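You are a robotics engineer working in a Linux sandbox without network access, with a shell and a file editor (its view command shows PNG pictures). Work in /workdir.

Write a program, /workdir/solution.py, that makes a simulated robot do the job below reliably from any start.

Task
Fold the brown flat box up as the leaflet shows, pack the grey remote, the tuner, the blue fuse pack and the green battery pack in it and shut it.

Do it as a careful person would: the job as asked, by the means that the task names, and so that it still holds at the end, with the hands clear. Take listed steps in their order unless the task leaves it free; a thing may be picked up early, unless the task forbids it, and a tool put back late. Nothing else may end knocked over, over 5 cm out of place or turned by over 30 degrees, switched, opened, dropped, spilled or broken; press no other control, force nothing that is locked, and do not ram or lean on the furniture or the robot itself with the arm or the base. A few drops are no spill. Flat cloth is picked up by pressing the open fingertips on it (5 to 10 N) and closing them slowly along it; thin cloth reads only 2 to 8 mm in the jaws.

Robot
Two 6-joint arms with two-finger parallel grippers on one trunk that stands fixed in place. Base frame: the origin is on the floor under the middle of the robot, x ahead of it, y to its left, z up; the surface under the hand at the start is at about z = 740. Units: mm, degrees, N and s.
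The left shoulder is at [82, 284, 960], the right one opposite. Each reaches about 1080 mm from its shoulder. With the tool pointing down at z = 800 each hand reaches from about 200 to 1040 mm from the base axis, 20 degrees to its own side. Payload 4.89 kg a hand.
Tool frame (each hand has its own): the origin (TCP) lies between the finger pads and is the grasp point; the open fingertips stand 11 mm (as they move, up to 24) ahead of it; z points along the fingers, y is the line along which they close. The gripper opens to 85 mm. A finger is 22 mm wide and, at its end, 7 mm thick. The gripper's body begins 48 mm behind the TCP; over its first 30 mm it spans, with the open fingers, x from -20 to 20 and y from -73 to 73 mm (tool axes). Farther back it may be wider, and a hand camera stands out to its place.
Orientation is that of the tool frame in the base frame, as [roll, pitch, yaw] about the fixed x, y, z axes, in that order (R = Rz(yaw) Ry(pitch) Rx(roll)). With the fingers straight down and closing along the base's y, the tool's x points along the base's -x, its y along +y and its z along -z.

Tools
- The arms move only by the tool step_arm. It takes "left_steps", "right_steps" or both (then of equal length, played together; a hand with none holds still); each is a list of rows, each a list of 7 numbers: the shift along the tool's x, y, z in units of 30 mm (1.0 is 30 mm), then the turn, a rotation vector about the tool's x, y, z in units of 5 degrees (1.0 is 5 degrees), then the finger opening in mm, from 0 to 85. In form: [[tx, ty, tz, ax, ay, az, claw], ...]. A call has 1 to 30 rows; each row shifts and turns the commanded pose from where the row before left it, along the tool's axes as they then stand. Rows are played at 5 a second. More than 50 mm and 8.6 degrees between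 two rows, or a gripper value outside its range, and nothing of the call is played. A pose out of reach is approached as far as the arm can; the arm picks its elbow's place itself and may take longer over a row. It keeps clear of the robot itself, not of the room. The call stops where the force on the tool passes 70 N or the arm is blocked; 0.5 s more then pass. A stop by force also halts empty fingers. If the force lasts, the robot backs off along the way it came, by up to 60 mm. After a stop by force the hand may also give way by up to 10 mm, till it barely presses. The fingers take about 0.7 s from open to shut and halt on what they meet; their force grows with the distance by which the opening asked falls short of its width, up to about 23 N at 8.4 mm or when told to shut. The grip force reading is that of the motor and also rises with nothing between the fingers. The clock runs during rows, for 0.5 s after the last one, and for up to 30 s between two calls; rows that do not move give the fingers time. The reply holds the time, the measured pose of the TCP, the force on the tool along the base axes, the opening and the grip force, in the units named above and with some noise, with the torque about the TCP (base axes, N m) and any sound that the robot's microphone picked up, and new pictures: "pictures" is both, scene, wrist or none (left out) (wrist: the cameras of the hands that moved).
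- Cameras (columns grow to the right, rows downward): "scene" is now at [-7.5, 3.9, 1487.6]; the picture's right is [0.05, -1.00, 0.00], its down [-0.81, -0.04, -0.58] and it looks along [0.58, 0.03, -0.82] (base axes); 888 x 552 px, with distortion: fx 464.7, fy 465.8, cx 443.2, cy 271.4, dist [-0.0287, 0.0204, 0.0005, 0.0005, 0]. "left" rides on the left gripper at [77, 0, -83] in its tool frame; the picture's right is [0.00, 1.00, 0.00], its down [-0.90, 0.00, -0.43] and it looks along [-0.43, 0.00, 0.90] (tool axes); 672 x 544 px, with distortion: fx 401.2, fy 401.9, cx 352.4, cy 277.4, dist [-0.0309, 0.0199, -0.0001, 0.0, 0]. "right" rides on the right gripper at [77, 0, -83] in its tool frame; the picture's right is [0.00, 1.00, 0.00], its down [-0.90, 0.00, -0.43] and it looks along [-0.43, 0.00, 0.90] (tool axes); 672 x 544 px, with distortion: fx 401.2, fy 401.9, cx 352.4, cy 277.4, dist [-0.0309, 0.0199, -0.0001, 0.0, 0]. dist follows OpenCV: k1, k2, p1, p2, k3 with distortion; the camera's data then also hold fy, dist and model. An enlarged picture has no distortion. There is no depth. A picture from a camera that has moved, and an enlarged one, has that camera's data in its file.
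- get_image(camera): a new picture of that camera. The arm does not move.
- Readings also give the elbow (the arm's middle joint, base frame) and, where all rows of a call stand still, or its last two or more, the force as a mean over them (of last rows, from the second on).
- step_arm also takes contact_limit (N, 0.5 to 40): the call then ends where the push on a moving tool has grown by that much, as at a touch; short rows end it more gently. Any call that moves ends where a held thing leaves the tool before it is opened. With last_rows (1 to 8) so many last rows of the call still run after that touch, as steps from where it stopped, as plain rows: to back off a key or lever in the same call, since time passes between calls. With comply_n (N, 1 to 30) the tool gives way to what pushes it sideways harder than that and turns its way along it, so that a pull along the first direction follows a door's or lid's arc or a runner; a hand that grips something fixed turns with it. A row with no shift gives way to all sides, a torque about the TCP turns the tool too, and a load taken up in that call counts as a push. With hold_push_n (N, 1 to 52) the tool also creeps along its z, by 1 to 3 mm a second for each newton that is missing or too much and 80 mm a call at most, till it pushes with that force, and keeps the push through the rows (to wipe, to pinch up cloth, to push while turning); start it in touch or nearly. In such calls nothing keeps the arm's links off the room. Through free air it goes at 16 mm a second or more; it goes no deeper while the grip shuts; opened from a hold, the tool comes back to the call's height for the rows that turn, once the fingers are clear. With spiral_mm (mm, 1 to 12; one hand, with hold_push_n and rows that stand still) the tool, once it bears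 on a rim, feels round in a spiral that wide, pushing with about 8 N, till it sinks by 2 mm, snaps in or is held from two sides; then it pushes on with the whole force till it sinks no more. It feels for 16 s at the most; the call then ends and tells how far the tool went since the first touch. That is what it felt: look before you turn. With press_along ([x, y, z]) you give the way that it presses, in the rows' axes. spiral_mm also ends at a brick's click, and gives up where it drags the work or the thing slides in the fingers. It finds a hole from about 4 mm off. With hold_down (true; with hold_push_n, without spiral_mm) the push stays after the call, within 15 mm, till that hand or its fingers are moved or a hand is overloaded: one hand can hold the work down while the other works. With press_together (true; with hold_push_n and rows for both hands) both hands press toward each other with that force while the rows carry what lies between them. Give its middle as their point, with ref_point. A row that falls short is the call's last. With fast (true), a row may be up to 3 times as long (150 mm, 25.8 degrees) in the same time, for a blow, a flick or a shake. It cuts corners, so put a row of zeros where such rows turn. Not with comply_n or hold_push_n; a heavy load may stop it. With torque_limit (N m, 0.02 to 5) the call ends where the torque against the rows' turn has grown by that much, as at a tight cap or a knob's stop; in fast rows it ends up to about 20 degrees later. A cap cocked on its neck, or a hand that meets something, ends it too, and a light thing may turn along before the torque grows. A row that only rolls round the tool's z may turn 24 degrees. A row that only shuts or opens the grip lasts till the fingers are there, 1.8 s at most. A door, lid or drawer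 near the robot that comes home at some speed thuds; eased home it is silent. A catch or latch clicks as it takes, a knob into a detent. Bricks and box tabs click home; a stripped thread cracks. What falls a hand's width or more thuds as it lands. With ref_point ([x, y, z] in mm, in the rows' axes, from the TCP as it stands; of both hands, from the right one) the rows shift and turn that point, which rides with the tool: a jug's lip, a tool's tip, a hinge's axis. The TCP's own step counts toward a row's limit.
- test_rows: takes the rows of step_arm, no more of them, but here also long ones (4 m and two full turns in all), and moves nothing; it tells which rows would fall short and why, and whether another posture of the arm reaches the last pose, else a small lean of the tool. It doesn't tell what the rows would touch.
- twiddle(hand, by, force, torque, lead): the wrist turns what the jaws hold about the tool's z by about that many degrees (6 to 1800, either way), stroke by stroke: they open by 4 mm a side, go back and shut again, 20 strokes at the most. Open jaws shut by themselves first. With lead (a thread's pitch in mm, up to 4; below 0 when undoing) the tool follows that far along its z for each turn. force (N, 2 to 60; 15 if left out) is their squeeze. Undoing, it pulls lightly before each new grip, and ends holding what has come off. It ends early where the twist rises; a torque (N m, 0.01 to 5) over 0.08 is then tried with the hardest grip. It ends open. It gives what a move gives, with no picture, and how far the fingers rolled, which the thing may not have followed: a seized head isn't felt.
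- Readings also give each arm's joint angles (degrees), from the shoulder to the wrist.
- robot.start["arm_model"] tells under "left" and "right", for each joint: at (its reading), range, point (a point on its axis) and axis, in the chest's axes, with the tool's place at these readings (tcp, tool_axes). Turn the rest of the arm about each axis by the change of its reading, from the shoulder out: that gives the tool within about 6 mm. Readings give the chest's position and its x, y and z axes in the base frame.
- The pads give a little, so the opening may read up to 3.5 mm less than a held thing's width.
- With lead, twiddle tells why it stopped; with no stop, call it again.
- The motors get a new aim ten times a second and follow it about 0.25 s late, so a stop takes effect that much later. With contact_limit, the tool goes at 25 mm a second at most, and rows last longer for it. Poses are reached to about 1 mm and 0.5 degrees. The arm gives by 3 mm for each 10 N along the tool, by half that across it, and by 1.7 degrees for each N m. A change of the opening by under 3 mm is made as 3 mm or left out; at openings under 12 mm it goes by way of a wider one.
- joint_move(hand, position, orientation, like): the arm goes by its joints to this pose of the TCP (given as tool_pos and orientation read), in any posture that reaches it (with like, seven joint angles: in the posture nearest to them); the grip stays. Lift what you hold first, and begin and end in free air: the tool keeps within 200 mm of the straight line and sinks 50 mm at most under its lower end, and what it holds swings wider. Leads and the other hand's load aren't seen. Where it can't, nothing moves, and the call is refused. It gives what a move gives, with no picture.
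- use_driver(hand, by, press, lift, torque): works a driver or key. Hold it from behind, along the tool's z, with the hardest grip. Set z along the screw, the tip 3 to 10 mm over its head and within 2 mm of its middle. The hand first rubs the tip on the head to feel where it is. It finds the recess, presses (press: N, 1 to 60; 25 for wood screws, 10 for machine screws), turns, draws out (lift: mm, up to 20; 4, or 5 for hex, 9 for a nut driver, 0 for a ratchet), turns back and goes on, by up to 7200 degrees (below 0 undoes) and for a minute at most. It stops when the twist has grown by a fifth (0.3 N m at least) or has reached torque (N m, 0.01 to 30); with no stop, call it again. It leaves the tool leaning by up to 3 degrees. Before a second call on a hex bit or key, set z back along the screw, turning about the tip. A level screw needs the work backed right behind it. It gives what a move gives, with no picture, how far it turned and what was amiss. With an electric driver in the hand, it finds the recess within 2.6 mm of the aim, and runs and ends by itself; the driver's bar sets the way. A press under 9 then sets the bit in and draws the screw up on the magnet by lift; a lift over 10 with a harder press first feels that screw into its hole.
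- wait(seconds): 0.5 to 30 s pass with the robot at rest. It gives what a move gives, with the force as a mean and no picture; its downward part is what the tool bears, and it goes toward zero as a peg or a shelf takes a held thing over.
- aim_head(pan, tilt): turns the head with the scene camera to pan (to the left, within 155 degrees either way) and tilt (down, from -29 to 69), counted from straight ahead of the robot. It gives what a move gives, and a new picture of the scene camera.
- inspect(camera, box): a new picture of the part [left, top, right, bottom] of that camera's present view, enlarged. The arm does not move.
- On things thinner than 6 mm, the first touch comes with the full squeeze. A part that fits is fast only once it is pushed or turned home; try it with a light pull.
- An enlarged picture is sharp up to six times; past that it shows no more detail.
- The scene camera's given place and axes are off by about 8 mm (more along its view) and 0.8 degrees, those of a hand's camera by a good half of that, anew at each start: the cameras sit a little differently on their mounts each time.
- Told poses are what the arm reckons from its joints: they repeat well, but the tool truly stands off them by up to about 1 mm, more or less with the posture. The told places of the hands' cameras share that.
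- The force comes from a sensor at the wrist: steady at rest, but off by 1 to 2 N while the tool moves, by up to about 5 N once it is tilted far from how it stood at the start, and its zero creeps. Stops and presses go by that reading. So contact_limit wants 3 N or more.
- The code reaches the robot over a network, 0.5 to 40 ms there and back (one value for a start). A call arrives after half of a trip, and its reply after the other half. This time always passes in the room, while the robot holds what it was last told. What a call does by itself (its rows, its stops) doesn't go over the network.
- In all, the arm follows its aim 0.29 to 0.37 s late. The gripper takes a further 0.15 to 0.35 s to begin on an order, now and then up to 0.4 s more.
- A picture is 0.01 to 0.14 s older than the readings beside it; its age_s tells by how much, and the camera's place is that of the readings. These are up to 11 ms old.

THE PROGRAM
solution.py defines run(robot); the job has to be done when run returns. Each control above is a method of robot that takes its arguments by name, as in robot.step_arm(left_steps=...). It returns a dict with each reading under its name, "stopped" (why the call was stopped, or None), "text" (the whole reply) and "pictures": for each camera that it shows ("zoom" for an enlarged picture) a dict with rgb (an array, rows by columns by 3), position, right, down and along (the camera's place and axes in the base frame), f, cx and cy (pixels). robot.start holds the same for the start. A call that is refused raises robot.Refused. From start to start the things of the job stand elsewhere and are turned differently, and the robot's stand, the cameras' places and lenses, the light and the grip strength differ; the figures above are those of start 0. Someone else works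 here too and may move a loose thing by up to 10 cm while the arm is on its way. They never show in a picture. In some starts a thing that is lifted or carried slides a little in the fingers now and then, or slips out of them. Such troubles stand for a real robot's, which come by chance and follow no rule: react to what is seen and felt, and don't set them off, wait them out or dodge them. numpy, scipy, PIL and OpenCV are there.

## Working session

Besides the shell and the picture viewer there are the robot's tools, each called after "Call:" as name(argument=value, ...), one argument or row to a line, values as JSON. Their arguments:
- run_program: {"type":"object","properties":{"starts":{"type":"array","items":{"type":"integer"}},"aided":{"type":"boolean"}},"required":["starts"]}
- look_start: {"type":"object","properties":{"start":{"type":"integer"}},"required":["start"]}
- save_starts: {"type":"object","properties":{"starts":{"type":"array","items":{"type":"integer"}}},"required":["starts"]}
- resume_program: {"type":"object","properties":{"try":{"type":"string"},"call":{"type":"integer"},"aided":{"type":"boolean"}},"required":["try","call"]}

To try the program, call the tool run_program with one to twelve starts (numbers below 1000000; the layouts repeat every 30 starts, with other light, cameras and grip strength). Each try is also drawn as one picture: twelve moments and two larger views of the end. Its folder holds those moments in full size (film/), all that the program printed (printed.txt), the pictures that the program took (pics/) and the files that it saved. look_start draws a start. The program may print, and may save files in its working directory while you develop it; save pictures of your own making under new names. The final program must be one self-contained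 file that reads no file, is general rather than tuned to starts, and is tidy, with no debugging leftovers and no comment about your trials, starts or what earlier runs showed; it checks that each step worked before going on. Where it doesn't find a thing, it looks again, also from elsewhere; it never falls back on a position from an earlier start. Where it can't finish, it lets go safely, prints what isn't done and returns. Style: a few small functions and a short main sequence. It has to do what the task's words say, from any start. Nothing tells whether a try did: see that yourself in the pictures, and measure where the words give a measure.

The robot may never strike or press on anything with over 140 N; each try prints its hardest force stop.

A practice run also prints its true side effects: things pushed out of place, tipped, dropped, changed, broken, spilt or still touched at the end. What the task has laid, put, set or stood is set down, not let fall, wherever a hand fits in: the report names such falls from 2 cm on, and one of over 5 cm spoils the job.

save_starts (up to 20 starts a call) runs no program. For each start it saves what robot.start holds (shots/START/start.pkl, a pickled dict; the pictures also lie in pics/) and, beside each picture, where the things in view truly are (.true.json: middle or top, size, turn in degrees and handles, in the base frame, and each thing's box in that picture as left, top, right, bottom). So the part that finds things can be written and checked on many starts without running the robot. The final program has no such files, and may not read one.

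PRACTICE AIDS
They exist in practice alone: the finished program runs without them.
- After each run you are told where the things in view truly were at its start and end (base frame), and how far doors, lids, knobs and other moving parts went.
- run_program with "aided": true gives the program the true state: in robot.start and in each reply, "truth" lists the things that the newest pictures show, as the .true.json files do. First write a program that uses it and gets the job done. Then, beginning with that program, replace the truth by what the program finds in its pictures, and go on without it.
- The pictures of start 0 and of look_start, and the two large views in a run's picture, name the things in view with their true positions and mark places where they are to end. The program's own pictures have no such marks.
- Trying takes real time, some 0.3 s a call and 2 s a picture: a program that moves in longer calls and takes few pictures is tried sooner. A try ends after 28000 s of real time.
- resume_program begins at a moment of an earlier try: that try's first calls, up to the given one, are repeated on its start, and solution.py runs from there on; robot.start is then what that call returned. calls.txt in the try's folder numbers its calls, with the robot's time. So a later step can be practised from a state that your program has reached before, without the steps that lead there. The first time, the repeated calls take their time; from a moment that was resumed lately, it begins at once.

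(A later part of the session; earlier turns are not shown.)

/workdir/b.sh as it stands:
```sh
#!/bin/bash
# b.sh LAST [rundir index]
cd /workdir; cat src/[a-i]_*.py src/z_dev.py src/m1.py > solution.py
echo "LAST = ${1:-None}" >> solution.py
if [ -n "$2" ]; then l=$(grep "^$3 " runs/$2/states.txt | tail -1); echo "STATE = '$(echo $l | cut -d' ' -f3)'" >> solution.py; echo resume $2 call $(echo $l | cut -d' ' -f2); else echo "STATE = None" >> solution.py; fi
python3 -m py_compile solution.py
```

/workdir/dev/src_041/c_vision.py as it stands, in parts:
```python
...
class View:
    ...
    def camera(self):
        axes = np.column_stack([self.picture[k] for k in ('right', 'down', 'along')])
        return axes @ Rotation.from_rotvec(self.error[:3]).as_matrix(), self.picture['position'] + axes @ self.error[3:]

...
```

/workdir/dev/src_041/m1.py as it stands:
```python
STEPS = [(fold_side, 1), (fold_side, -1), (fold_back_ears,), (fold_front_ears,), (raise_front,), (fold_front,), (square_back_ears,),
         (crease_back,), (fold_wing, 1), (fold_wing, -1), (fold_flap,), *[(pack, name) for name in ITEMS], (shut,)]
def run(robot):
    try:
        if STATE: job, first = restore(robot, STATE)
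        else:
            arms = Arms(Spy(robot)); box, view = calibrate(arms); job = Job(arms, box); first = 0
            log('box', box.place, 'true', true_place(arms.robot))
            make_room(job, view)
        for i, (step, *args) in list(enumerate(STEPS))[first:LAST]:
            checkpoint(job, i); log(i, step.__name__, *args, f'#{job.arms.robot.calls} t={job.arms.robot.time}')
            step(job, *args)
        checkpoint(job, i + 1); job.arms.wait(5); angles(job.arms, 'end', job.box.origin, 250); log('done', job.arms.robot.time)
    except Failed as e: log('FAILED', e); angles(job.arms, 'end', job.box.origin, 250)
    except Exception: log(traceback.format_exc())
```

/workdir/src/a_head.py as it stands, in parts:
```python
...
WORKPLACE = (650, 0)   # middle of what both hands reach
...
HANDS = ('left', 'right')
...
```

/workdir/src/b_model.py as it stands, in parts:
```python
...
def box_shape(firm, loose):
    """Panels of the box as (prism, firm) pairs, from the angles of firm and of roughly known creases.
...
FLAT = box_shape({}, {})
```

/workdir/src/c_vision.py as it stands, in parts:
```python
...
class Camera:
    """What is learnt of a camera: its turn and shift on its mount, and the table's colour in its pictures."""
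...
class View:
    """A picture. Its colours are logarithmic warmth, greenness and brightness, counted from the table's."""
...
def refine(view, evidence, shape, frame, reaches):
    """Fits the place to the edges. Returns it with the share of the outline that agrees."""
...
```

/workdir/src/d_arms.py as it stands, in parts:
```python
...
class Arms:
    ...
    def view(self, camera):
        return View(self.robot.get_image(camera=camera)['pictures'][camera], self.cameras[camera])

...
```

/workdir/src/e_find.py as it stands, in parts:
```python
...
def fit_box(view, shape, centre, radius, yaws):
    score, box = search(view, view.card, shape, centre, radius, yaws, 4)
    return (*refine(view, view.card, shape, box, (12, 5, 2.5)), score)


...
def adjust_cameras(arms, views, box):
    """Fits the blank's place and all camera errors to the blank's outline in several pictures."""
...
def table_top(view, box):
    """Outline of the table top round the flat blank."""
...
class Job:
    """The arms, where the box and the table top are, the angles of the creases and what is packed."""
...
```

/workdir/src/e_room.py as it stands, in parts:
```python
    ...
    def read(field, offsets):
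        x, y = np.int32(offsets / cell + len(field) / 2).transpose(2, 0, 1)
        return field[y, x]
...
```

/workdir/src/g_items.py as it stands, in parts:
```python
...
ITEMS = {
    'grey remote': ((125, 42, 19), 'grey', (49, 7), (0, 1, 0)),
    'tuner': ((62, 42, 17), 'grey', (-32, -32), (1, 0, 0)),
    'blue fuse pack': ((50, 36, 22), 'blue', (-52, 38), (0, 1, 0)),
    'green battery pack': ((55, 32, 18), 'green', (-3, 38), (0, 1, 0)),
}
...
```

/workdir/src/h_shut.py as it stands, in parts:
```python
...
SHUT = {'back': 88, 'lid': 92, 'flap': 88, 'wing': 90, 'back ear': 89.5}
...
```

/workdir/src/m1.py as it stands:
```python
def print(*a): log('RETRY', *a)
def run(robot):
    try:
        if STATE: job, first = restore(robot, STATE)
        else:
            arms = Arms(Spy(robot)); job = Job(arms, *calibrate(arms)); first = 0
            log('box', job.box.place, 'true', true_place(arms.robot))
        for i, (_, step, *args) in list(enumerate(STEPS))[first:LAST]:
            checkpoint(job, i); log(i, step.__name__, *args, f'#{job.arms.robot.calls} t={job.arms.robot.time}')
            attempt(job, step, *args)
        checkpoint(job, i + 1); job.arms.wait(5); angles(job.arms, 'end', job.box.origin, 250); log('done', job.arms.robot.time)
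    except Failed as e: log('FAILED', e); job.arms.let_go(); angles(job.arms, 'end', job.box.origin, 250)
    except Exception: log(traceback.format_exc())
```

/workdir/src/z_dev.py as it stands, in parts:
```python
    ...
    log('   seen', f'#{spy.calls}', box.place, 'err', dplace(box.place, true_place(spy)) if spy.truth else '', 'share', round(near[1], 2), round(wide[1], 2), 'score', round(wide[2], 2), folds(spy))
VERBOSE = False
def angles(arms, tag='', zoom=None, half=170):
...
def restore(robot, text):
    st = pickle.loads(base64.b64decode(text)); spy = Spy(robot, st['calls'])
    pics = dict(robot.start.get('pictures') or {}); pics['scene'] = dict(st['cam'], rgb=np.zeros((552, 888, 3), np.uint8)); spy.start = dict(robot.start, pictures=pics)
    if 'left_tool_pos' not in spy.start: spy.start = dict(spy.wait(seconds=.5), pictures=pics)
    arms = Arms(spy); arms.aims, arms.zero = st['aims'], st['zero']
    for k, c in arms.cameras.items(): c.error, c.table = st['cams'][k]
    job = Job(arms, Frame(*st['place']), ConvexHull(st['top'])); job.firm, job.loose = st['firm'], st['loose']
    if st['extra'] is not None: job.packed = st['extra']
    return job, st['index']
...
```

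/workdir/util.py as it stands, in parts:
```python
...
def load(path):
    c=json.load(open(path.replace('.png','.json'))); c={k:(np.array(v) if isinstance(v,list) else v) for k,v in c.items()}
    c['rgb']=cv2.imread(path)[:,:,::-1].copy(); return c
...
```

View /workdir/dev/f795.png

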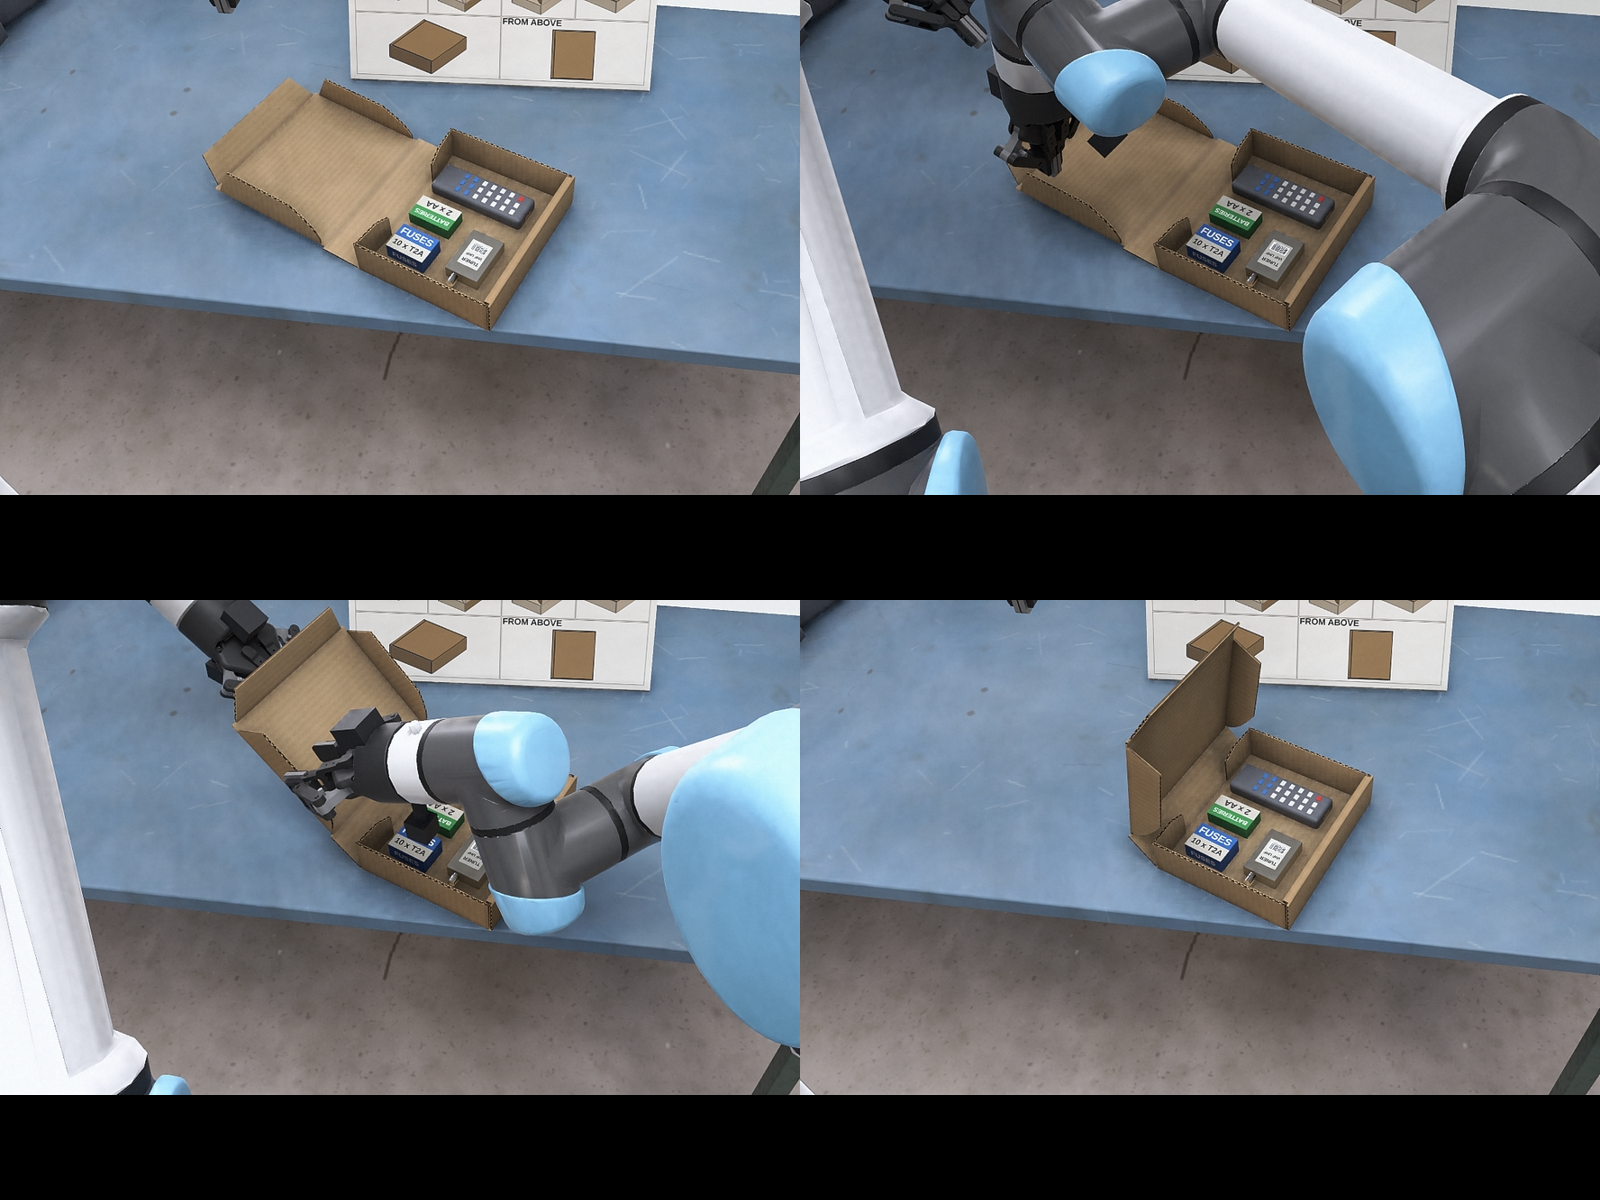

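```bash
cd /workdir; ls runs/056_start795/pics | grep png | head -20; head -30 runs/056_start795/calls.txt; cat util.py; cat src/c_vision.py; cat src/a_head.py
```

```text
000_left.png
000_right.png
000_scene.png
003_scene.png
004_scene.png
005_zoom.png
007_left.png
008_right.png
011_left.png
012_right.png
016_zoom.png
017_zoom.png
019_zoom.png
024_zoom.png
029_zoom.png
033_zoom.png
035_zoom.png
042_zoom.png
085_left.png
086_right.png
1 1.1 s step_arm
2 3.2 s step_arm
3 3.2 s get_image
4 3.5 s get_image
5 3.6 s inspect
6 6.8 s step_arm
7 6.8 s get_image
8 6.8 s get_image
9 10.2 s step_arm
10 10.2 s get_image
11 10.3 s get_image
12 12.5 s step_arm
13 15.9 s step_arm
14 15.9 s inspect
15 16.2 s inspect
16 19.9 s step_arm
17 19.9 s inspect
18 21.2 s step_arm
19 22.8 s step_arm
20 23.8 s step_arm
21 23.8 s inspect
22 25.1 s step_arm
23 26.7 s step_arm
24 27.7 s step_arm
25 27.7 s inspect
26 30.6 s step_arm
27 32.0 s step_arm
28 32.0 s inspect
29 35.5 s step_arm
30 35.5 s inspect
import json,cv2,numpy as np
def load(path):
    c=json.load(open(path.replace('.png','.json'))); c={k:(np.array(v) if isinstance(v,list) else v) for k,v in c.items()}
    c['rgb']=cv2.imread(path)[:,:,::-1].copy(); return c
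def project(c,P):
    d=np.asarray(P,float)-c['position']; z=d@c['along']; x=d@c['right']/z; y=d@c['down']/z
    if c.get('dist') is not None:
        k1,k2,p1,p2,k3=c['dist']; r=x*x+y*y; s=1+k1*r+k2*r*r+k3*r**3
        x,y=x*s+2*p1*x*y+p2*(r+2*x*x),y*s+p1*(r+2*y*y)+2*p2*x*y
    return np.stack([c['cx']+c['f']*x,c['cy']+c.get('fy',c['f'])*y],-1)
def rect(c,o,yaw,xr,yr,s,z=743):
    a=np.radians(yaw); u,v=np.meshgrid(np.arange(xr[0],xr[1],1/s),np.arange(yr[0],yr[1],1/s))
    P=np.stack([o[0]+u*np.cos(a)-v*np.sin(a),o[1]+u*np.sin(a)+v*np.cos(a),0*u+z],-1)
    m=project(c,P).astype(np.float32); return cv2.remap(c['rgb'],m[...,0],m[...,1],cv2.INTER_CUBIC)
# ---------------------------------------------------------------- seeing

class Camera:
    """What is learnt of a camera: its turn and shift on its mount, and the table's colour in its pictures."""

    def __init__(self):
        self.error, self.table = np.zeros(6), None


class View:
    """A picture. Its colours are logarithmic warmth, greenness and brightness, counted from the table's."""

    def __init__(self, picture, camera):
        self.picture, self.camera, self.table = picture, camera, camera.table
        red, green, blue = np.log(cv2.GaussianBlur(picture['rgb'].astype(np.float32), (0, 0), 0.7) + 6).transpose(2, 0, 1)
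        colour = np.dstack([red - blue, green - (red + blue) / 2, (red + green + blue) / 3])
        if self.table is None:
            seen = self.sample(colour, table_grid(WORKPLACE, 450, 6))
            self.table = np.median(seen[np.abs(seen[..., 0] - np.nanpercentile(seen[..., 0], 12)) < 0.08], 0)
        self.colour = colour - self.table
        self.card = np.clip((self.colour[..., 0] + 0.02) / 0.68, 0, 1)   # 0 for the blue table, 1 for brown card

    def pose(self):
        axes, error = np.column_stack([self.picture[k] for k in ('right', 'down', 'along')]), self.camera.error
        return axes @ Rotation.from_rotvec(error[:3]).as_matrix(), self.picture['position'] + axes @ error[3:]

    def pixels(self, points):
        axes, place = self.pose()
        seen = (points - place) @ axes
        x, y = (seen[..., i] / np.maximum(seen[..., 2], 1) for i in (0, 1))
        k1, k2, p1, p2, k3 = self.picture.get('dist', np.zeros(5))
        r = np.minimum(x * x + y * y, 3)
        radial = 1 + r * (k1 + r * (k2 + r * k3))
        x, y = x * radial + 2 * p1 * x * y + p2 * (r + 2 * x * x), y * radial + p1 * (r + 2 * y * y) + 2 * p2 * x * y
        f = self.picture['f']
        return np.stack([self.picture['cx'] + f * x, self.picture['cy'] + self.picture.get('fy', f) * y], -1)

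    def shadow(self, points):
        """The places on the table that these points hide."""
        place = self.pose()[1]
        return place + (points - place) * ((TABLE - place[2]) / (points[..., 2:] - place[2]))

    def sample(self, image, points):
        where = self.pixels(points).astype(np.float32)
        return cv2.remap(image, where[..., 0], where[..., 1], cv2.INTER_LINEAR, borderValue=(np.nan,) * 4)


def table_grid(centre, half, cell):
    steps = np.arange(-int(half / cell), int(half / cell) + 1) * cell
    x, y = np.meshgrid(centre[0] + steps, centre[1] + steps)
    return np.dstack([x, y, np.full(x.shape, TABLE)])


def silhouette(view, frame, shape, centre, half, cell):
    """Mask of the table places that the shape hides, on the grid of table_grid."""
    n = int(half / cell)
    mask = np.zeros((2 * n + 1, 2 * n + 1), np.uint8)
    for solid, _ in shape:
        corners = (view.shadow(frame.at(solid.reshape(-1, 3))) - centre)[:, :2] / cell + n
        cv2.fillConvexPoly(mask, cv2.convexHull(np.int32(corners * 16)), 1, shift=4)
    return mask


def grown(mask, cells):
    return cv2.dilate(mask, cv2.getStructuringElement(cv2.MORPH_ELLIPSE, (2 * cells + 1,) * 2))


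def within(hull, points, margin=0):
    """Which points lie in a convex outline, at least `margin` from its rim."""
    return (points[..., :2] @ hull.equations[:, :2].T + hull.equations[:, 2]).max(-1) < -margin


def search(view, evidence, shape, centre, radius, yaws, cell, allowed=lambda places: True):
    """Best place of a shape near `centre`: much evidence inside its silhouette, little round it."""
    centre = vec(*centre[:2], TABLE)
    size = max(np.linalg.norm(solid, axis=2).max() + solid[..., 2].max() for solid, _ in shape) // cell * cell + 6 * cell
    flat = view.sample(evidence, table_grid(centre, radius // cell * cell + size, cell))
    flat[np.isnan(flat)] = np.nanmedian(np.append(flat, 0))
    best, mask = (-np.inf, None), allowed(table_grid(centre, radius, cell))
    for yaw in yaws:
        inside = silhouette(view, Frame(*centre[:2], yaw), shape, centre, size, cell)
        ring = grown(inside, 4) - inside
        scores = cv2.matchTemplate(flat, np.float32(inside / inside.sum() - ring / ring.sum()), cv2.TM_CCORR)
        _, score, _, cells = cv2.minMaxLoc(scores * mask)
        if score > best[0]:
            best = score, Frame(*(centre[:2] + (vec(cells) - radius // cell) * cell), yaw)
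    return best


def outline(view, frame, shape):
    """Points of firm edges that lie on the silhouette, their places on the table and the normals there."""
    points, ways = [], []
    for a, b in [edge for solid, firm in shape if firm for face in solid for edge in zip(face, np.roll(face, 1, 0))]:
        count = int(np.linalg.norm(b - a) / 4)
        points += [a + (b - a) * (i + 1) / (count + 1) for i in range(count)]
        ways += [unit(b - a)] * count
    points, ways = vec(points), vec(ways)
    places = view.shadow(frame.at(points))
    normals = np.cross(view.shadow(frame.at(points + ways)) - places, UP)
    normals /= np.linalg.norm(normals, axis=1, keepdims=True)
    hulls = [ConvexHull(view.shadow(frame.at(solid.reshape(-1, 3)))[:, :2]) for solid, _ in shape]

    def hidden(offset):
        return np.any([within(hull, places + normals * offset) for hull in hulls], 0)
    normals[hidden(0.05)] *= -1
    keep = ~hidden(0.05) & ~hidden(2.5) & ~hidden(5)
    return points[keep], places[keep], normals[keep]


def edge_marks(view, evidence, frame, shape, reach):
    """Where the picture shows the outline: model points, pixels, and mm across the edge for each pixel."""
    points, places, normals = outline(view, frame, shape)
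    offsets = np.arange(-reach - 4, reach + 4.1, 0.5)
    profiles = np.nan_to_num(view.sample(evidence, places[:, None] + normals[:, None] * offsets[:, None]), nan=0.5)
    means = np.lib.stride_tricks.sliding_window_view(profiles, 8, 1).mean(2)
    inside, outside = means[:, :-9], means[:, 9:]
    rows, best = np.arange(len(points)), np.argmax(inside - outside, 1)
    good = (inside[rows, best] > 0.65) & (outside[rows, best] < 0.3)
    found = places + normals * offsets[best + 8, None]
    pixels = view.pixels(found)
    along, over = view.pixels(found + np.cross(normals, UP)) - pixels, view.pixels(found + normals) - pixels
    normal = along[:, ::-1] * (1, -1)
    normal /= (normal * over).sum(1, keepdims=True)
    return points[good], pixels[good], normal[good]


def misfit(view, frame, marks):
    points, pixels, normal = marks
    return ((view.pixels(frame.at(points)) - pixels) * normal).sum(1)


def refine(view, evidence, shape, frame, reaches):
    """Fits the place to the edges. Returns it with the share of the outline that agrees."""
    for reach in reaches:
        marks, start = edge_marks(view, evidence, frame, shape, reach), frame.place
        frame = Frame(*least_squares(lambda place: np.append(misfit(view, Frame(*place), marks), (place - start) * 0.05),
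                                     start, loss='cauchy', f_scale=max(0.6, reach / 5)).x)
    return frame, np.sum(np.abs(misfit(view, frame, marks)) < 1.5) / len(outline(view, frame, shape)[0])


def unlike_table(view):
    """From 0 to 1, how much each pixel differs from the bare table near it."""
    shade = 0
    for _ in range(3):
        unlike = np.clip(np.linalg.norm((view.colour - shade) / np.float32((0.13, 0.09, 0.6)), axis=2) - 0.5, 0, 1)
        bare = np.float32(unlike < 0.4)[..., None]
        shade = cv2.blur(view.colour * bare, (121, 121)) / (cv2.blur(bare, (121, 121))[..., None] + 0.05)
    return unlike


"""Folds the flat mailer box as its leaflet shows, packs four things into it and shuts it.

Box frame (mm): origin under the middle of the base, X away from the robot, Y toward the lid.
One hand works from the front end of the box, the other from the lid end.
"""
from contextlib import suppress

import cv2
import numpy as np
from scipy.optimize import least_squares
from scipy.spatial import ConvexHull
from scipy.spatial.transform import Rotation

TABLE = 740.0
WORKPLACE = (650, 0)   # middle of what both hands reach
UP = np.array([0.0, 0.0, 1.0])
HANDS = ('left', 'right')
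TIP = 23.6   # shut fingertips ahead of the TCP


class Failed(Exception):
    """A step did not work."""


def vec(*values):
    return np.array(values if len(values) > 1 else values[0], float)


def unit(v):
    return vec(v) / np.linalg.norm(v)


def sincos(degrees):
    return np.sin(np.radians(degrees)), np.cos(np.radians(degrees))


def turn(axis, degrees):
    return Rotation.from_rotvec(unit(axis) * np.radians(degrees)).as_matrix()


def tool_axes(z, x):
    """Orientation with the fingers along z and the camera on the side x."""
    z, x = unit(z), vec(x)
    x = unit(x - z * (x @ z))
    return np.column_stack([x, np.cross(z, x), z])


class Frame:
    """A thing's place on the table. Things are symmetric, so X is mirrored to point ahead."""

    def __init__(self, x, y, yaw):
        self.place = vec(x, y, yaw)
        self.origin = vec(x, y, TABLE)
        mirrored = sincos(yaw)[1] < 0
        self.axes = turn(UP, yaw) * vec(-1 if mirrored else 1, 1, 1)
        self.front_hand, self.lid_hand = HANDS if mirrored else HANDS[::-1]

    def at(self, *point):
        return self.origin + self.way(*point)

    def way(self, *direction):
        return vec(*direction) @ self.axes.T

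    def local(self, point):
        return (point - self.origin) @ self.axes

    def tool(self, z, x):
        return tool_axes(self.way(z), self.way(x))

    def tip(self, point, posture):
        """Waypoint (TCP, axes, opening) with the middle of the shut fingertips at `point`."""
        axes = self.tool(*posture)
        return self.at(point) - axes[:, 2] * TIP, axes, 0

    def against(self, point, normal, posture):
        """Waypoint with the rim of the shut fingertips on a face at `point`."""
        rim = np.abs(self.way(normal) @ self.tool(*posture)) @ (11, 7, 0)
        return self.tip(point + vec(normal) * rim, posture)
```

```bash
cd /workdir; cat src/g_items.py; cat runs/056_start795/pics/477_zoom.json
```

```text
# ---------------------------------------------------------------- packing

# name: (length, width, height), colour, (X, Y) of its place in the box, direction of its length there
ITEMS = {
    'grey remote': ((125, 42, 19), 'grey', (49, 7), (0, 1, 0)),
    'tuner': ((62, 42, 17), 'grey', (-32, -32), (1, 0, 0)),
    'blue fuse pack': ((50, 36, 22), 'blue', (-52, 38), (0, 1, 0)),
    'green battery pack': ((55, 32, 18), 'green', (-3, 38), (0, 1, 0)),
}
CARRY = 60    # height of a carried item's underside
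SQUEEZE = 3   # how far the jaws are asked to close past an item's width: light enough for a carton


def block(name, margin=0):
    length, width, height = ITEMS[name][0]
    return prism(across((length / 2 + margin, -width / 2 - margin), (length / 2 + margin, width / 2 + margin)), height)


def berth(box, name):
    """The item's place in the box."""
    way = box.way(ITEMS[name][3])
    return Frame(*box.at(*ITEMS[name][2], 0)[:2], np.degrees(np.arctan2(way[1], way[0])))


def fingers(arms, hand):
    """Corners of the two fingers."""
    (place, axes), gap = arms.pose(hand), arms.gap(hand)
    corners = [(x, y, z) for x in (-13, 13) for y, z in
               ((gap / 2 - 2, 25), (gap / 2 + 9, 25), (gap / 2 - 2, -25), (gap / 2 + 30, -25))]
    return [place + vec(corners) * (1, side, 1) @ axes.T for side in (1, -1)]


def spot_item(job, view, hands, name, centre, radius, wrong=()):
    """Looks for an item that is not packed yet, away from the `wrong` places. Returns its place, or None."""
    warmth, greenness, _ = view.colour.transpose(2, 0, 1)
    thing = unlike_table(view) * np.clip((0.6 - warmth) / 0.12, 0, 1)
    known = [berth(job.box, other).at(block(other, 4).reshape(-1, 3)) for other in job.packed]
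    for corners in known + [finger for hand in hands for finger in fingers(job.arms, hand)]:
        cv2.fillConvexPoly(thing, cv2.convexHull(np.int32(view.pixels(corners))), 0)
    blue, green = np.clip((-warmth - 0.1) / 0.15, 0, 1), np.clip((greenness - 0.08) / 0.12, 0, 1)
    tint = {'grey': 1 - green - blue / 2, 'blue': 0.45 + 1.3 * blue - green, 'green': 0.45 + 1.3 * green}[ITEMS[name][1]]
    shape, wrong = [(block(name), True)], list(wrong)

    def allowed(places):
        borne = within(job.top, places) | (np.abs(job.box.local(places)).max(2) < 80)
        return np.all([borne, *[np.linalg.norm(places - p, axis=2) > 40 for p in wrong]], 0)
    for _ in range(5):
        score, rough = search(view, thing * tint, shape, centre, radius, range(0, 180, 10), 3, allowed)
        score, place = search(view, thing * tint, shape, rough.origin, 12, rough.place[2] + np.arange(-20, 21, 4), 2)
        place, share = refine(view, thing, shape, place, (5, 3))
        spotted(job, name, place, score, share)
        if score < 0.5:
            return None
        if share > 0.2:
            return place
        wrong.append(rough.origin)
    return None


def item_hand(place):
    return min(HANDS, key=lambda hand: np.linalg.norm(place.origin[:2] - SHOULDERS[hand]))


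def grasp_axes(hand, place):
    """Fingers down across the item, the camera toward the robot and to the hand's own side."""
    way = place.way(1, 0, 0)
    return tool_axes(-UP, way * np.sign(way @ (-1, 0.7 if hand == 'left' else -0.7, 0)))


def travel(job, hand, goal, step=45):
    """Moves over the table by way of the box's row, which keeps the hand off the leaflet behind it."""
    place, axes, opening = job.arms.aims[hand]
    row = job.box.origin[0] + 50
    ways = [(vec(min(p[0], row), p[1], max(place[2], goal[0][2])), a, o) for p, a, o in ((place, axes, opening), goal)]
    return job.arms.move(hand, *ways, goal, step=step, settle=2)


def draw_near(job, hand, name, place):
    """Drags an item nearer with leaning fingertips, if upright ones cannot reach it. Returns its new place."""
    arms, offset = job.arms, np.append(place.origin[:2] - SHOULDERS[hand], 0)
    if np.linalg.norm(offset) < FARTHEST + 10:
        return place
    out = unit(offset)
    pull = out * (FARTHEST - 10) - offset
    axes = tool_axes(out * 0.5 - UP * 0.87, -out)
    touch = place.at(0, 0, ITEMS[name][0][2]) + out * 14 - axes[:, 2] * TIP, axes, 0
    travel(job, hand, shifted(touch, UP * 45))
    arms.tare()
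    arms.move(hand, touch, step=4, contact_limit=4)
    arms.push(hand, -UP, 7, step=2)
    note('drag', arms.force(hand), arms.pose(hand)[0] - touch[0])
    arms.nudge(hand, pull, step=8, settle=1)
    note('drag', arms.force(hand))
    arms.rise(hand, height=120)
    return Frame(*(place.place + pull))


def hover(job, hand, name, place):
    """Follows the item with a hand's camera until it is seen right under the fingers."""
    for _ in range(5):
        before, axes = draw_near(job, hand, name, place), grasp_axes(hand, place)
        travel(job, hand, (before.at(0, 0, 120) + axes[:, 0] * 20, axes, 85))
        place = spot_item(job, job.arms.view(hand), [hand], name, before.origin, 150)
        if not place or np.linalg.norm(place.origin - before.origin) < 12:
            return place
    return None


def find_item(job, name):
    """Finds the item from the head, else from the hands, and leaves the nearer hand over it."""
    arms, wrong = job.arms, []
    for camera in ('scene', 'scene', *HANDS, 'scene'):
        arms.park()
        job.locate()
        if camera == 'scene':
            view, hands = arms.close_view(job.box, 330), HANDS
        else:
            view, hands = look_down(arms, job.box)[HANDS.index(camera)], [camera]
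        guess = spot_item(job, view, hands, name, job.box.at(0, 60, 0), 600, wrong)
        if guess:
            if camera != 'scene':
                arms.park()
            hand = item_hand(guess)
            place = hover(job, hand, name, guess)
            if place:
                return hand, place
            wrong.append(guess.origin)
    raise Failed(f'the {name} is not to be seen')


def grasp(job, hand, name, place, lift, opening=None):
    """Waypoint of fingers at the item's sides, when it is `lift` above its place."""
    height = 7 + fingers_ahead(ITEMS[name][0][1]) + lift
    return place.at(0, 0, height), grasp_axes(hand, place), opening or job.arms.aims[hand][2]


def pick_up(job, hand, name, place):
    """Takes the item lightly by its sides. Tells whether it is held."""
    arms, in_box = job.arms, np.abs(job.box.local(place.origin)).max() < 100
    _, width, height = ITEMS[name][0]
    arms.move(hand, grasp(job, hand, name, place, 55, width + (10 if in_box else 24)), settle=1)
    if arms.move(hand, grasp(job, hand, name, place, 0), contact_limit=5):
        arms.nudge(hand, UP * 3)
    for size in (width, height):
        arms.grip(hand, size - SQUEEZE, settle=2)
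        note('gap', arms.gap(hand), arms.reading[hand + '_grip_force'])
        if arms.holds(hand):
            return not arms.move(hand, grasp(job, hand, name, place, CARRY))
    return False


def set_down(job, hand, name, place):
    """Lowers the held item till it touches. Tells whether it got all the way down."""
    arms = job.arms
    high, low, near, under = (grasp(job, hand, name, place, lift) for lift in (CARRY, 17, 9, -4))
    if arms.move(hand, high, step=25, settle=1):
        return False
    arms.move(hand, near, under, step=4, contact_limit=4)
    note('down', arms.pose(hand)[0] - low[0], arms.force(hand), arms.gap(hand), arms.reading[hand + '_grip_force'])
    return arms.holds(hand) and arms.pose(hand)[0][2] < low[0][2]


def carry(job, hand, name, place):
    """Takes the held item over a place. Tells whether it stayed in the fingers."""
    return not travel(job, hand, grasp(job, hand, name, place, CARRY), step=25)


def carry_in(job, hand, name, place):
    """Brings the item to its place in the box, or else back to where it was. Tells whether it got in."""
    if not (pick_up(job, hand, name, place) and carry(job, hand, name, berth(job.box, name))):
        return False
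    job.locate()
    if set_down(job, hand, name, berth(job.box, name)):
        return True
    if job.arms.holds(hand):
        job.arms.rise(hand, height=CARRY + 35)
        if carry(job, hand, name, place):
            set_down(job, hand, name, place)
    return False


def pack(job, name):
    hand, place = find_item(job, name)
    for attempt in range(5):
        got_in, goal = carry_in(job, hand, name, place), berth(job.box, name)
        job.arms.grip(hand, min(85, job.arms.gap(hand) + 9))
        job.arms.rise(hand, height=120)
        place = hover(job, hand, name, goal if got_in else place)
        if not place:
            hand, place = find_item(job, name)
        elif got_in:
            off, askew = np.abs(goal.local(place.origin)[:2]), abs(place.way(1, 0, 0) @ goal.way(0, 1, 0))
            if np.all(off < vec(10, 5) + 2 * attempt) and askew < 0.15:
                return job.packed.append(name)
    raise Failed(f'the {name} does not lie at its place in the box')


{"position": [-0.8, 10.4, 1497.1], "right": [0.1222, -0.9925, 0.0], "down": [-0.7374, -0.0908, -0.6694], "along": [0.6643, 0.0818, -0.7429], "f": 896.5, "cx": 572.4, "cy": 180.5, "age_s": 0.038}
```

```bash
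cd /workdir; cat > offl.py <<'P'
"""offline: rebuild Job state from a final run's saved pictures"""
import sys, glob, os, json, pickle, base64, numpy as np
from util import load
src=''.join(open(f).read() for f in sorted(glob.glob('src/[a-i]_*.py')))
G={}
exec(src,G)
G['note']=lambda *a:None; G['angles']=lambda *a,**k:None; G['seen']=lambda *a:None; G['spotted']=lambda *a:None
globals().update({k:v for k,v in G.items() if not k.startswith('__')})
class A: pass
def state(run):
    d=f'runs/{run}/pics/'; files=sorted(glob.glob(d+'*.png'))
    arms=A(); arms.cameras={n:Camera() for n in ('scene',*HANDS)}
    def V(f):
        n=os.path.basename(f).split('_')[1][:-4]
        return View(load(f),arms.cameras['scene' if n=='zoom' else n])
    fs=[f for f in files if not os.path.basename(f).startswith('000')]
    wide=V(fs[0]); box,_,score=fit_box(wide,FLAT,WORKPLACE,400,range(0,360,3))
    wide=V(fs[1]); views=[V(f) for f in fs[2:7]]
    box,shares=adjust_cameras(arms,views,box)
    for v in views[:3]: v.camera.table=v.table
    top=table_top(wide,box)
    job=Job(arms,box,top)
    job.firm={'side': 89.3, 'front ear': 89.5, 'front': 89.4, 'wall top': 89, 'inner wall': 90}
    job.loose={'back ear':92,('wing',1):93,('wing',-1):93,'flap':48}
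    return job,V,files,wide
def relocate(job,view,shape=None):
    shape=shape or job.shape()
    near = refine(view, view.card, shape, job.box, (8, 4, 2.5))
    wide = fit_box(view, shape, job.box.origin, 250, job.box.place[2] + np.arange(-45, 46, 3))
    box, share = wide[:2] if wide[1] > near[1] + 0.03 else near
    return box,share
P
cat > t_795.py <<'P'
from offl import *
job,V,files,wide=state('056_start795')
print(job.box.place)
d='runs/056_start795/pics/'
v=V(d+'478_zoom.png'); job.box,s=relocate(job,v); print(job.box.place,s)
for f in ('478','480'):
    v=V(d+f+'_zoom.png'); print(f,relocate(job,v)[0].place,relocate(job,v)[1])
v=V(d+'488_zoom.png'); b,s=relocate(job,v,box_shape(job.firm,{**job.loose,'back':46,'lid':3})); print('488',b.place,s)
v=V(d+'478_zoom.png')
for a in range(10,80,5):
    sh=box_shape({**job.firm,'flap':a},{k:x for k,x in job.loose.items() if k!='flap'})
    print(a, round(refine(v,v.card,sh,job.box,(2.5,))[1],3))
v=V(d+'512_zoom.png'); closed=box_shape({**job.firm,**SHUT},{}); b,s=relocate(job,v,closed); print('512',b.place,s)
cam={k:v for k,v in wide.picture.items() if k!='rgb'}
st=dict(index=15,calls=425,place=job.box.place,firm=job.firm,loose=job.loose,aims=None,zero={h:np.zeros(3) for h in HANDS},cams={k:(c.error,c.table) for k,c in job.arms.cameras.items()},top=job.top.points[job.top.vertices],cam=cam,extra=list(ITEMS))
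open('runs/056_start795/states.txt','w').write(f"15 425 {base64.b64encode(pickle.dumps(st)).decode()}\n")
P
python3 t_795.py; cat src/e_room.py
```

```text
[609.50460467 146.90292922 339.77931434]
[576.34615737 127.83441094 337.92820202] 0.8253012048192772
478 [576.40646723 127.87953023 337.89435481] 0.8493975903614458
480 [576.34307194 127.75716429 337.91000351] 0.8253012048192772
488 [576.90666392 125.23995211 337.86243499] 0.3541666666666667
10 0.655
15 0.655
20 0.658
25 0.655
30 0.65
35 0.65
40 0.659
45 0.664
50 0.673
55 0.69
60 0.684
65 0.671
70 0.673
75 0.661
512 [577.29556273 126.40240979 338.01062639] 0.6893203883495146
# ---------------------------------------------------------------- making room

FINGER_SPOTS = [*across((167, 55), (155, 250), (144, 97), (144, -97), (114, 126), (114, -126)), (0, -204), (0, 354)]
PRESSED_SPOTS = across((45, -50), (35, 190))
FAR_SPOTS = {'lid': [(163, 55), (100, 15)], 'front': [(145, -97), (-97, 185)]}
SHOULDERS = {'left': (60, 420), 'right': (60, -420)}
NEAREST, FARTHEST = 298, 902   # reach of a wrist from its shoulder's axis


def better_place(view, box, top):
    """The nearest place for the blank with room for the fingers, table under it and all of it in reach."""
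    half, cell, most = 600, 2, 60
    grid, blank = table_grid(box.origin, half, cell), grown(silhouette(view, box, FLAT, box.origin, half, cell), 1)
    top, unlike = np.uint8(within(top, grid)), np.uint8(view.sample(unlike_table(view), grid) >= 0.5)
    things = cv2.morphologyEx(top & unlike & ~blank, cv2.MORPH_OPEN, np.ones((4, 4)))
    room, support = (cv2.distanceTransform(mask, cv2.DIST_L2, 5) * cell for mask in (1 - things, top))
    covered = cv2.matchTemplate(things, blank[most:-most, most:-most], cv2.TM_CCORR)
    shifts = table_grid((0, 0), most * cell, 4).reshape(-1, 1, 3)[..., :2]

    def moved(spots):
        return box.at(np.pad(spots, ((0, 0), (0, 1))))[:, :2] + shifts

    def read(field, offsets):
        x, y = np.int32(offsets / cell + len(field) / 2).transpose(2, 0, 1)
        return field[y, x]
    cost = 0.1 * np.linalg.norm(shifts[:, 0], axis=1) + 3 * np.any(shifts[:, 0], axis=1)
    cost += 0.3 * read(covered, shifts * vec(0.25, 0.5, 0.75, 1)[:, None]).max(1)
    cost += 2 * np.maximum(19 - read(room, moved(FINGER_SPOTS) - box.origin[:2]).min(1), 0)
    cost += np.maximum(10 - read(support, moved(PRESSED_SPOTS) - box.origin[:2]).min(1), 0) * 3
    for end, hand in (('lid', box.lid_hand), ('front', box.front_hand)):
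        cost += np.maximum(np.linalg.norm(moved(FAR_SPOTS[end]) - SHOULDERS[hand], axis=2).max(1) - FARTHEST, 0)
        cost += np.maximum(NEAREST - np.linalg.norm(moved(FINGER_SPOTS) - SHOULDERS[hand], axis=2).min(1), 0)
    note('cost', cost.min(), cost[len(cost) // 2])
    return Frame(*(box.place + np.append(shifts[np.argmin(cost)], 0)))


def make_room(job):
    """Draws the blank over the table under both hands' fingertips, where its place does not do."""
    job.arms.park()
    job.locate()
    goal = better_place(job.arms.close_view(job.box, 130), job.box, job.top)
    spots = {job.front: (-20, from_front(15)), job.lid: (210, from_lid(15))}
    note('goal', goal.place - job.box.place)
    for _ in range(3):
        if np.linalg.norm(goal.origin - job.box.origin) < 3.5:
            return
        job.approach((0, -20, 70), from_front(15), (0, 210, 70), from_lid(15))
        for hand, spot in spots.items():
            hold(job, hand, *spot, 14)
        job.arms.move_both({hand: [shifted(job.arms.aims[hand], (goal.at(0, y, 0) - job.box.at(0, y, 0)) * 1.12)]
                            for hand, (y, _) in spots.items()}, step=6, settle=2)
        job.arms.rise(*HANDS, height=95)
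        job.locate()
    if np.linalg.norm(goal.origin - job.box.origin) > 10:
        raise Failed('the blank did not slide to a place with room round it')
```

```bash
cd /workdir; sed -i "s/arms.aims, arms.zero = st\['aims'\], st\['zero'\]/arms.aims, arms.zero = st['aims'] or arms.aims, st['zero']/" src/z_dev.py; ./b.sh 16 056_start795 15; sed -i 's/^VERBOSE = False/VERBOSE = True/' solution.py; tail -3 solution.py | cut -c1-100
```

```text
resume 056_start795 call 425
    except Exception: log(traceback.format_exc())
LAST = 16
STATE = 'gASV2QYAAAAAAAB9lCiMBWluZGV4lEsPjAVjYWxsc5RNqQGMBXBsYWNllIwWbnVtcHkuX2NvcmUubXVsdGlhcnJheZS
```

Call:
resume_program(
  try="056_start795",
  call=425,
  aided=true,
)

```text
start 795: the program ran to its end; ended at 755 s after 44 calls; force stops 0; side effects: none; picture: runs/057_start795/film.png
truly, at the start (base frame, mm): brown flat box middle [610.0, 147.0, 741.0], turned -20.0 degrees; grey remote middle [866.0, -223.0, 749.0], turned 91.0 degrees; brown flat box inside top [610.0, 149.0, 743.0], turned -20.0 degrees; tuner middle [689.0, -325.0, 748.0], turned 151.0 degrees; blue fuse pack middle [560.0, 527.0, 751.0], turned 9.0 degrees; green battery pack middle [699.0, 569.0, 749.0], turned 154.0 degrees; brown flat box left back ear middle [529.0, 293.0, 741.0], turned to 0.0 degrees (shut 90.0, open 0.0); brown flat box left lid wing middle [575.0, 393.0, 741.0], turned to 0.0 degrees (shut 90.0, open 0.0); brown flat box inner wall middle [554.0, -8.0, 741.0], turned to -0.0 degrees (shut 90.0, open 0.0); brown flat box wall top middle [563.0, 17.0, 741.0], turned to -0.0 degrees (shut 90.0, open 0.0); brown flat box front wall middle [572.0, 43.0, 741.0], turned to -0.0 degrees (shut 90.0, open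 0.0); brown flat box left side middle [492.0, 190.0, 741.0], turned to 0.0 degrees (shut 90.0, open 0.0); brown flat box right front ear middle [690.0, -1.0, 741.0], turned to -0.0 degrees (shut 90.0, open 0.0); brown flat box back wall middle [647.0, 251.0, 741.0], turned to -0.0 degrees (shut 90.0, open 0.0); brown flat box lid middle [683.0, 350.0, 741.0], turned to 0.0 degrees (shut 90.0, open 0.0); brown flat box left front ear middle [454.0, 84.0, 741.0], turned to -0.0 degrees (shut 90.0, open 0.0)
truly, at the end (base frame, mm): brown flat box middle [575.0, 125.0, 741.0], turned -21.0 degrees; grey remote middle [627.0, 116.0, 752.0], turned 158.0 degrees; brown flat box inside top [576.0, 127.0, 743.0], turned -21.0 degrees; tuner middle [528.0, 113.0, 751.0], turned 68.0 degrees; blue fuse pack middle [538.0, 183.0, 754.0], turned -113.0 degrees; green battery pack middle [588.0, 166.0, 752.0], turned 68.0 degrees; brown flat box lid flap middle [606.0, 204.0, 955.0], turned to 23.0 degrees (shut 90.0, open 0.0); brown flat box left lid wing middle [517.0, 243.0, 859.0], turned to 89.7 degrees (shut 90.0, open 0.0); brown flat box lid middle [614.0, 225.0, 858.0], turned to 50.0 degrees (shut 90.0, open 0.0); brown flat box right lid wing middle [697.0, 172.0, 859.0], turned to 93.2 degrees (shut 90.0, open 0.0); brown flat box left back ear middle [536.0, 231.0, 766.0], turned to 89.1 degrees (shut 90.0, open 0.0); brown flat box back wall middle [613.0, 221.0, 760.0], turned to 48.4 degrees (shut 90.0, open 0.0); brown flat box right back ear middle [675.0, 176.0, 766.0], turned to 88.9 degrees (shut 90.0, open 0.0); brown flat box left side middle [480.0, 163.0, 766.0], turned to 89.3 degrees (shut 90.0, open 0.0); brown flat box right side middle [670.0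, 88.0, 766.0], turned to 89.3 degrees (shut 90.0, open 0.0); brown flat box wall top middle [545.0, 48.0, 790.0], turned to 89.4 degrees (shut 90.0, open 0.0)
truly, parts that move: brown flat box left back ear turns from 90 (shut) to 0 (open) degrees: 0 at the start, -66.2 to 170.8 on the way, 89.1 at the end; brown flat box left lid wing turns from 90 (shut) to 0 (open) degrees: 0 at the start, 0 to 168.8 on the way, 89.7 at the end; brown flat box inner wall turns from 90 (shut) to 0 (open) degrees: -0 at the start, -0 to 125.3 on the way, 89.7 at the end; brown flat box wall top turns from 90 (shut) to 0 (open) degrees: -0 at the start, -0 to 91.2 on the way, 89.4 at the end; brown flat box front wall turns from 90 (shut) to 0 (open) degrees: -0 at the start, -0.1 to 91.2 on the way, 89.4 at the end; brown flat box left side turns from 90 (shut) to 0 (open) degrees: 0 at the start, 0 to 156.9 on the way, 89.3 at the end; brown flat box right front ear turns from 90 (shut) to 0 (open) degrees: -0 at the start, -45.1 to 146.6 on the way, 89.6 at the end; brown flat box back wall turns from 90 (shut) to 0 (open) degrees: -0 at the start, -1.2 to 90.7 on the way, 48.4 at the end
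```

```bash
cd /workdir; cut -c1-330 runs/057_start795/log.txt; ls runs/057_start795/pics | grep png
```

```text
15 shut #425 t=682.0
   seen #429 [576.3 127.9 337.9] err [ 0.3  1.9 -0.1] share 0.77 0.83 score 0.71 bawa=5 Lbaea=96 Lliwi=96 Lsi=89 lifl=44 Rbaea=96 Rliwi=94 Rsi=89 wato=90
   seen #431 [576.3 127.9 338. ] err [ 0.3  1.9 -0. ] share 0.8 0.8 score 0.69 bawa=5 Lbaea=96 Lfrea=90 Lliwi=96 Lsi=89 lifl=44 Rbaea=96 Rliwi=94 Rsi=89
   lifted #436 R [ 0.2 -0.3  0.4] L [ 0.   0.3 -0.1] gaps 2.9 0.0 bawa=46 Lbaea=96 Lfrea=90 Lliwi=90 Lsi=89 li=3 lifl=44 Rbaea=96 Rliwi=94 wato=90 [575.0, 125.0, 742.0] -21.0 0
   seen #440 [574.9 126.2 338. ] err [-0.1  1.2  0. ] share 0.35 0.35 score 0.47 bawa=45 Lbaea=96 Lfrea=90 Lliwi=90 Lsi=89 li=3 lifl=43 Rbaea=96 Rliwi=94 wato=90
   up #446 R [-1.8 -1.3 23.4] L [ 0.6  1.4 -0.7] gaps 0.0 0.0 frwa=90 inwa=90 Lfrea=90 Lliwi=90 Lsi=89 li=7 lifl=43 Rfrea=90 Rliwi=94 wato=90 [575.0, 125.0, 742.0] -22.0 0
   ajar #448 R [-1.5 -1.4 23.4] L [-0.1  1.5  0.3] gaps 0.0 0.0 bawa=91 frwa=90 inwa=90 Lfrea=90 Lliwi=90 li=64 lifl=43 Rfrea=90 Rliwi=94 wato=90 [575.0, 125.0, 741.0] -22.0 0
   stop #451 R [-0.5  0.1  1.3] L [ 0.7 -0.1 -0.9] gaps 0.0 0.0 bawa=90 frwa=89 inwa=90 Lbaea=96 Lfrea=90 li=67 lifl=45 Rbaea=96 Rfrea=90 wato=89 [575.0, 125.0, 741.0] -22.0 0
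   bent #456 R [ -4.3 -10.1   2. ] L [ 3.9  9.5 -1.2] gaps 0.0 0.0 bawa=86 frwa=89 inwa=90 Lbaea=89 Lfrea=90 li=82 lifl=44 Rbaea=89 Rfrea=90 wato=89 [576.0, 127.0, 741.0] -21.0 0
   let go #459 R [0.1 0.6 0.4] L [ 0.   0.2 -1.1] gaps 0.0 0.0 bawa=90 frwa=89 inwa=90 Lbaea=90 Lfrea=90 li=84 lifl=37 Rbaea=90 Rfrea=90 wato=89 [576.0, 126.0, 741.0] -22.0 0
   down #462 R [-1.   2.4 10.6] L [ 0.   0.  -0.8] gaps 0.0 0.0 bawa=90 frwa=89 inwa=90 Lbaea=90 Lfrea=90 li=89 lifl=3 Rbaea=90 Rfrea=90 wato=89 [575.0, 125.0, 741.0] -21.0 0
   seen #467 [575.  126.9 338.1] err [ 0.   1.9 -0.9] share 0.67 0.67 score 0.5 bawa=48 Lbaea=89 Lliwi=90 Lsi=89 li=50 lifl=23 Rbaea=89 Rliwi=93 Rsi=89 wato=89
   card 2004 0.0
   card 2004 0.0
   end #469 R [-0.2  0.8 -1.8] L [-1.9 -0.7 -3. ] gaps 0.0 0.0 bawa=48 Lbaea=89 Lliwi=90 Lsi=89 li=50 lifl=23 Rbaea=89 Rliwi=93 Rsi=89 wato=89 [575.0, 125.0, 741.0] -21.0 0
done 755.4
479_zoom.png
480_zoom.png
482_zoom.png
487_scene.png
491_zoom.png
497_scene.png
499_zoom.png
502_scene.png
507_zoom.png
510_zoom.png
513_scene.png
517_zoom.png
518_zoom.png
520_zoom.png
```

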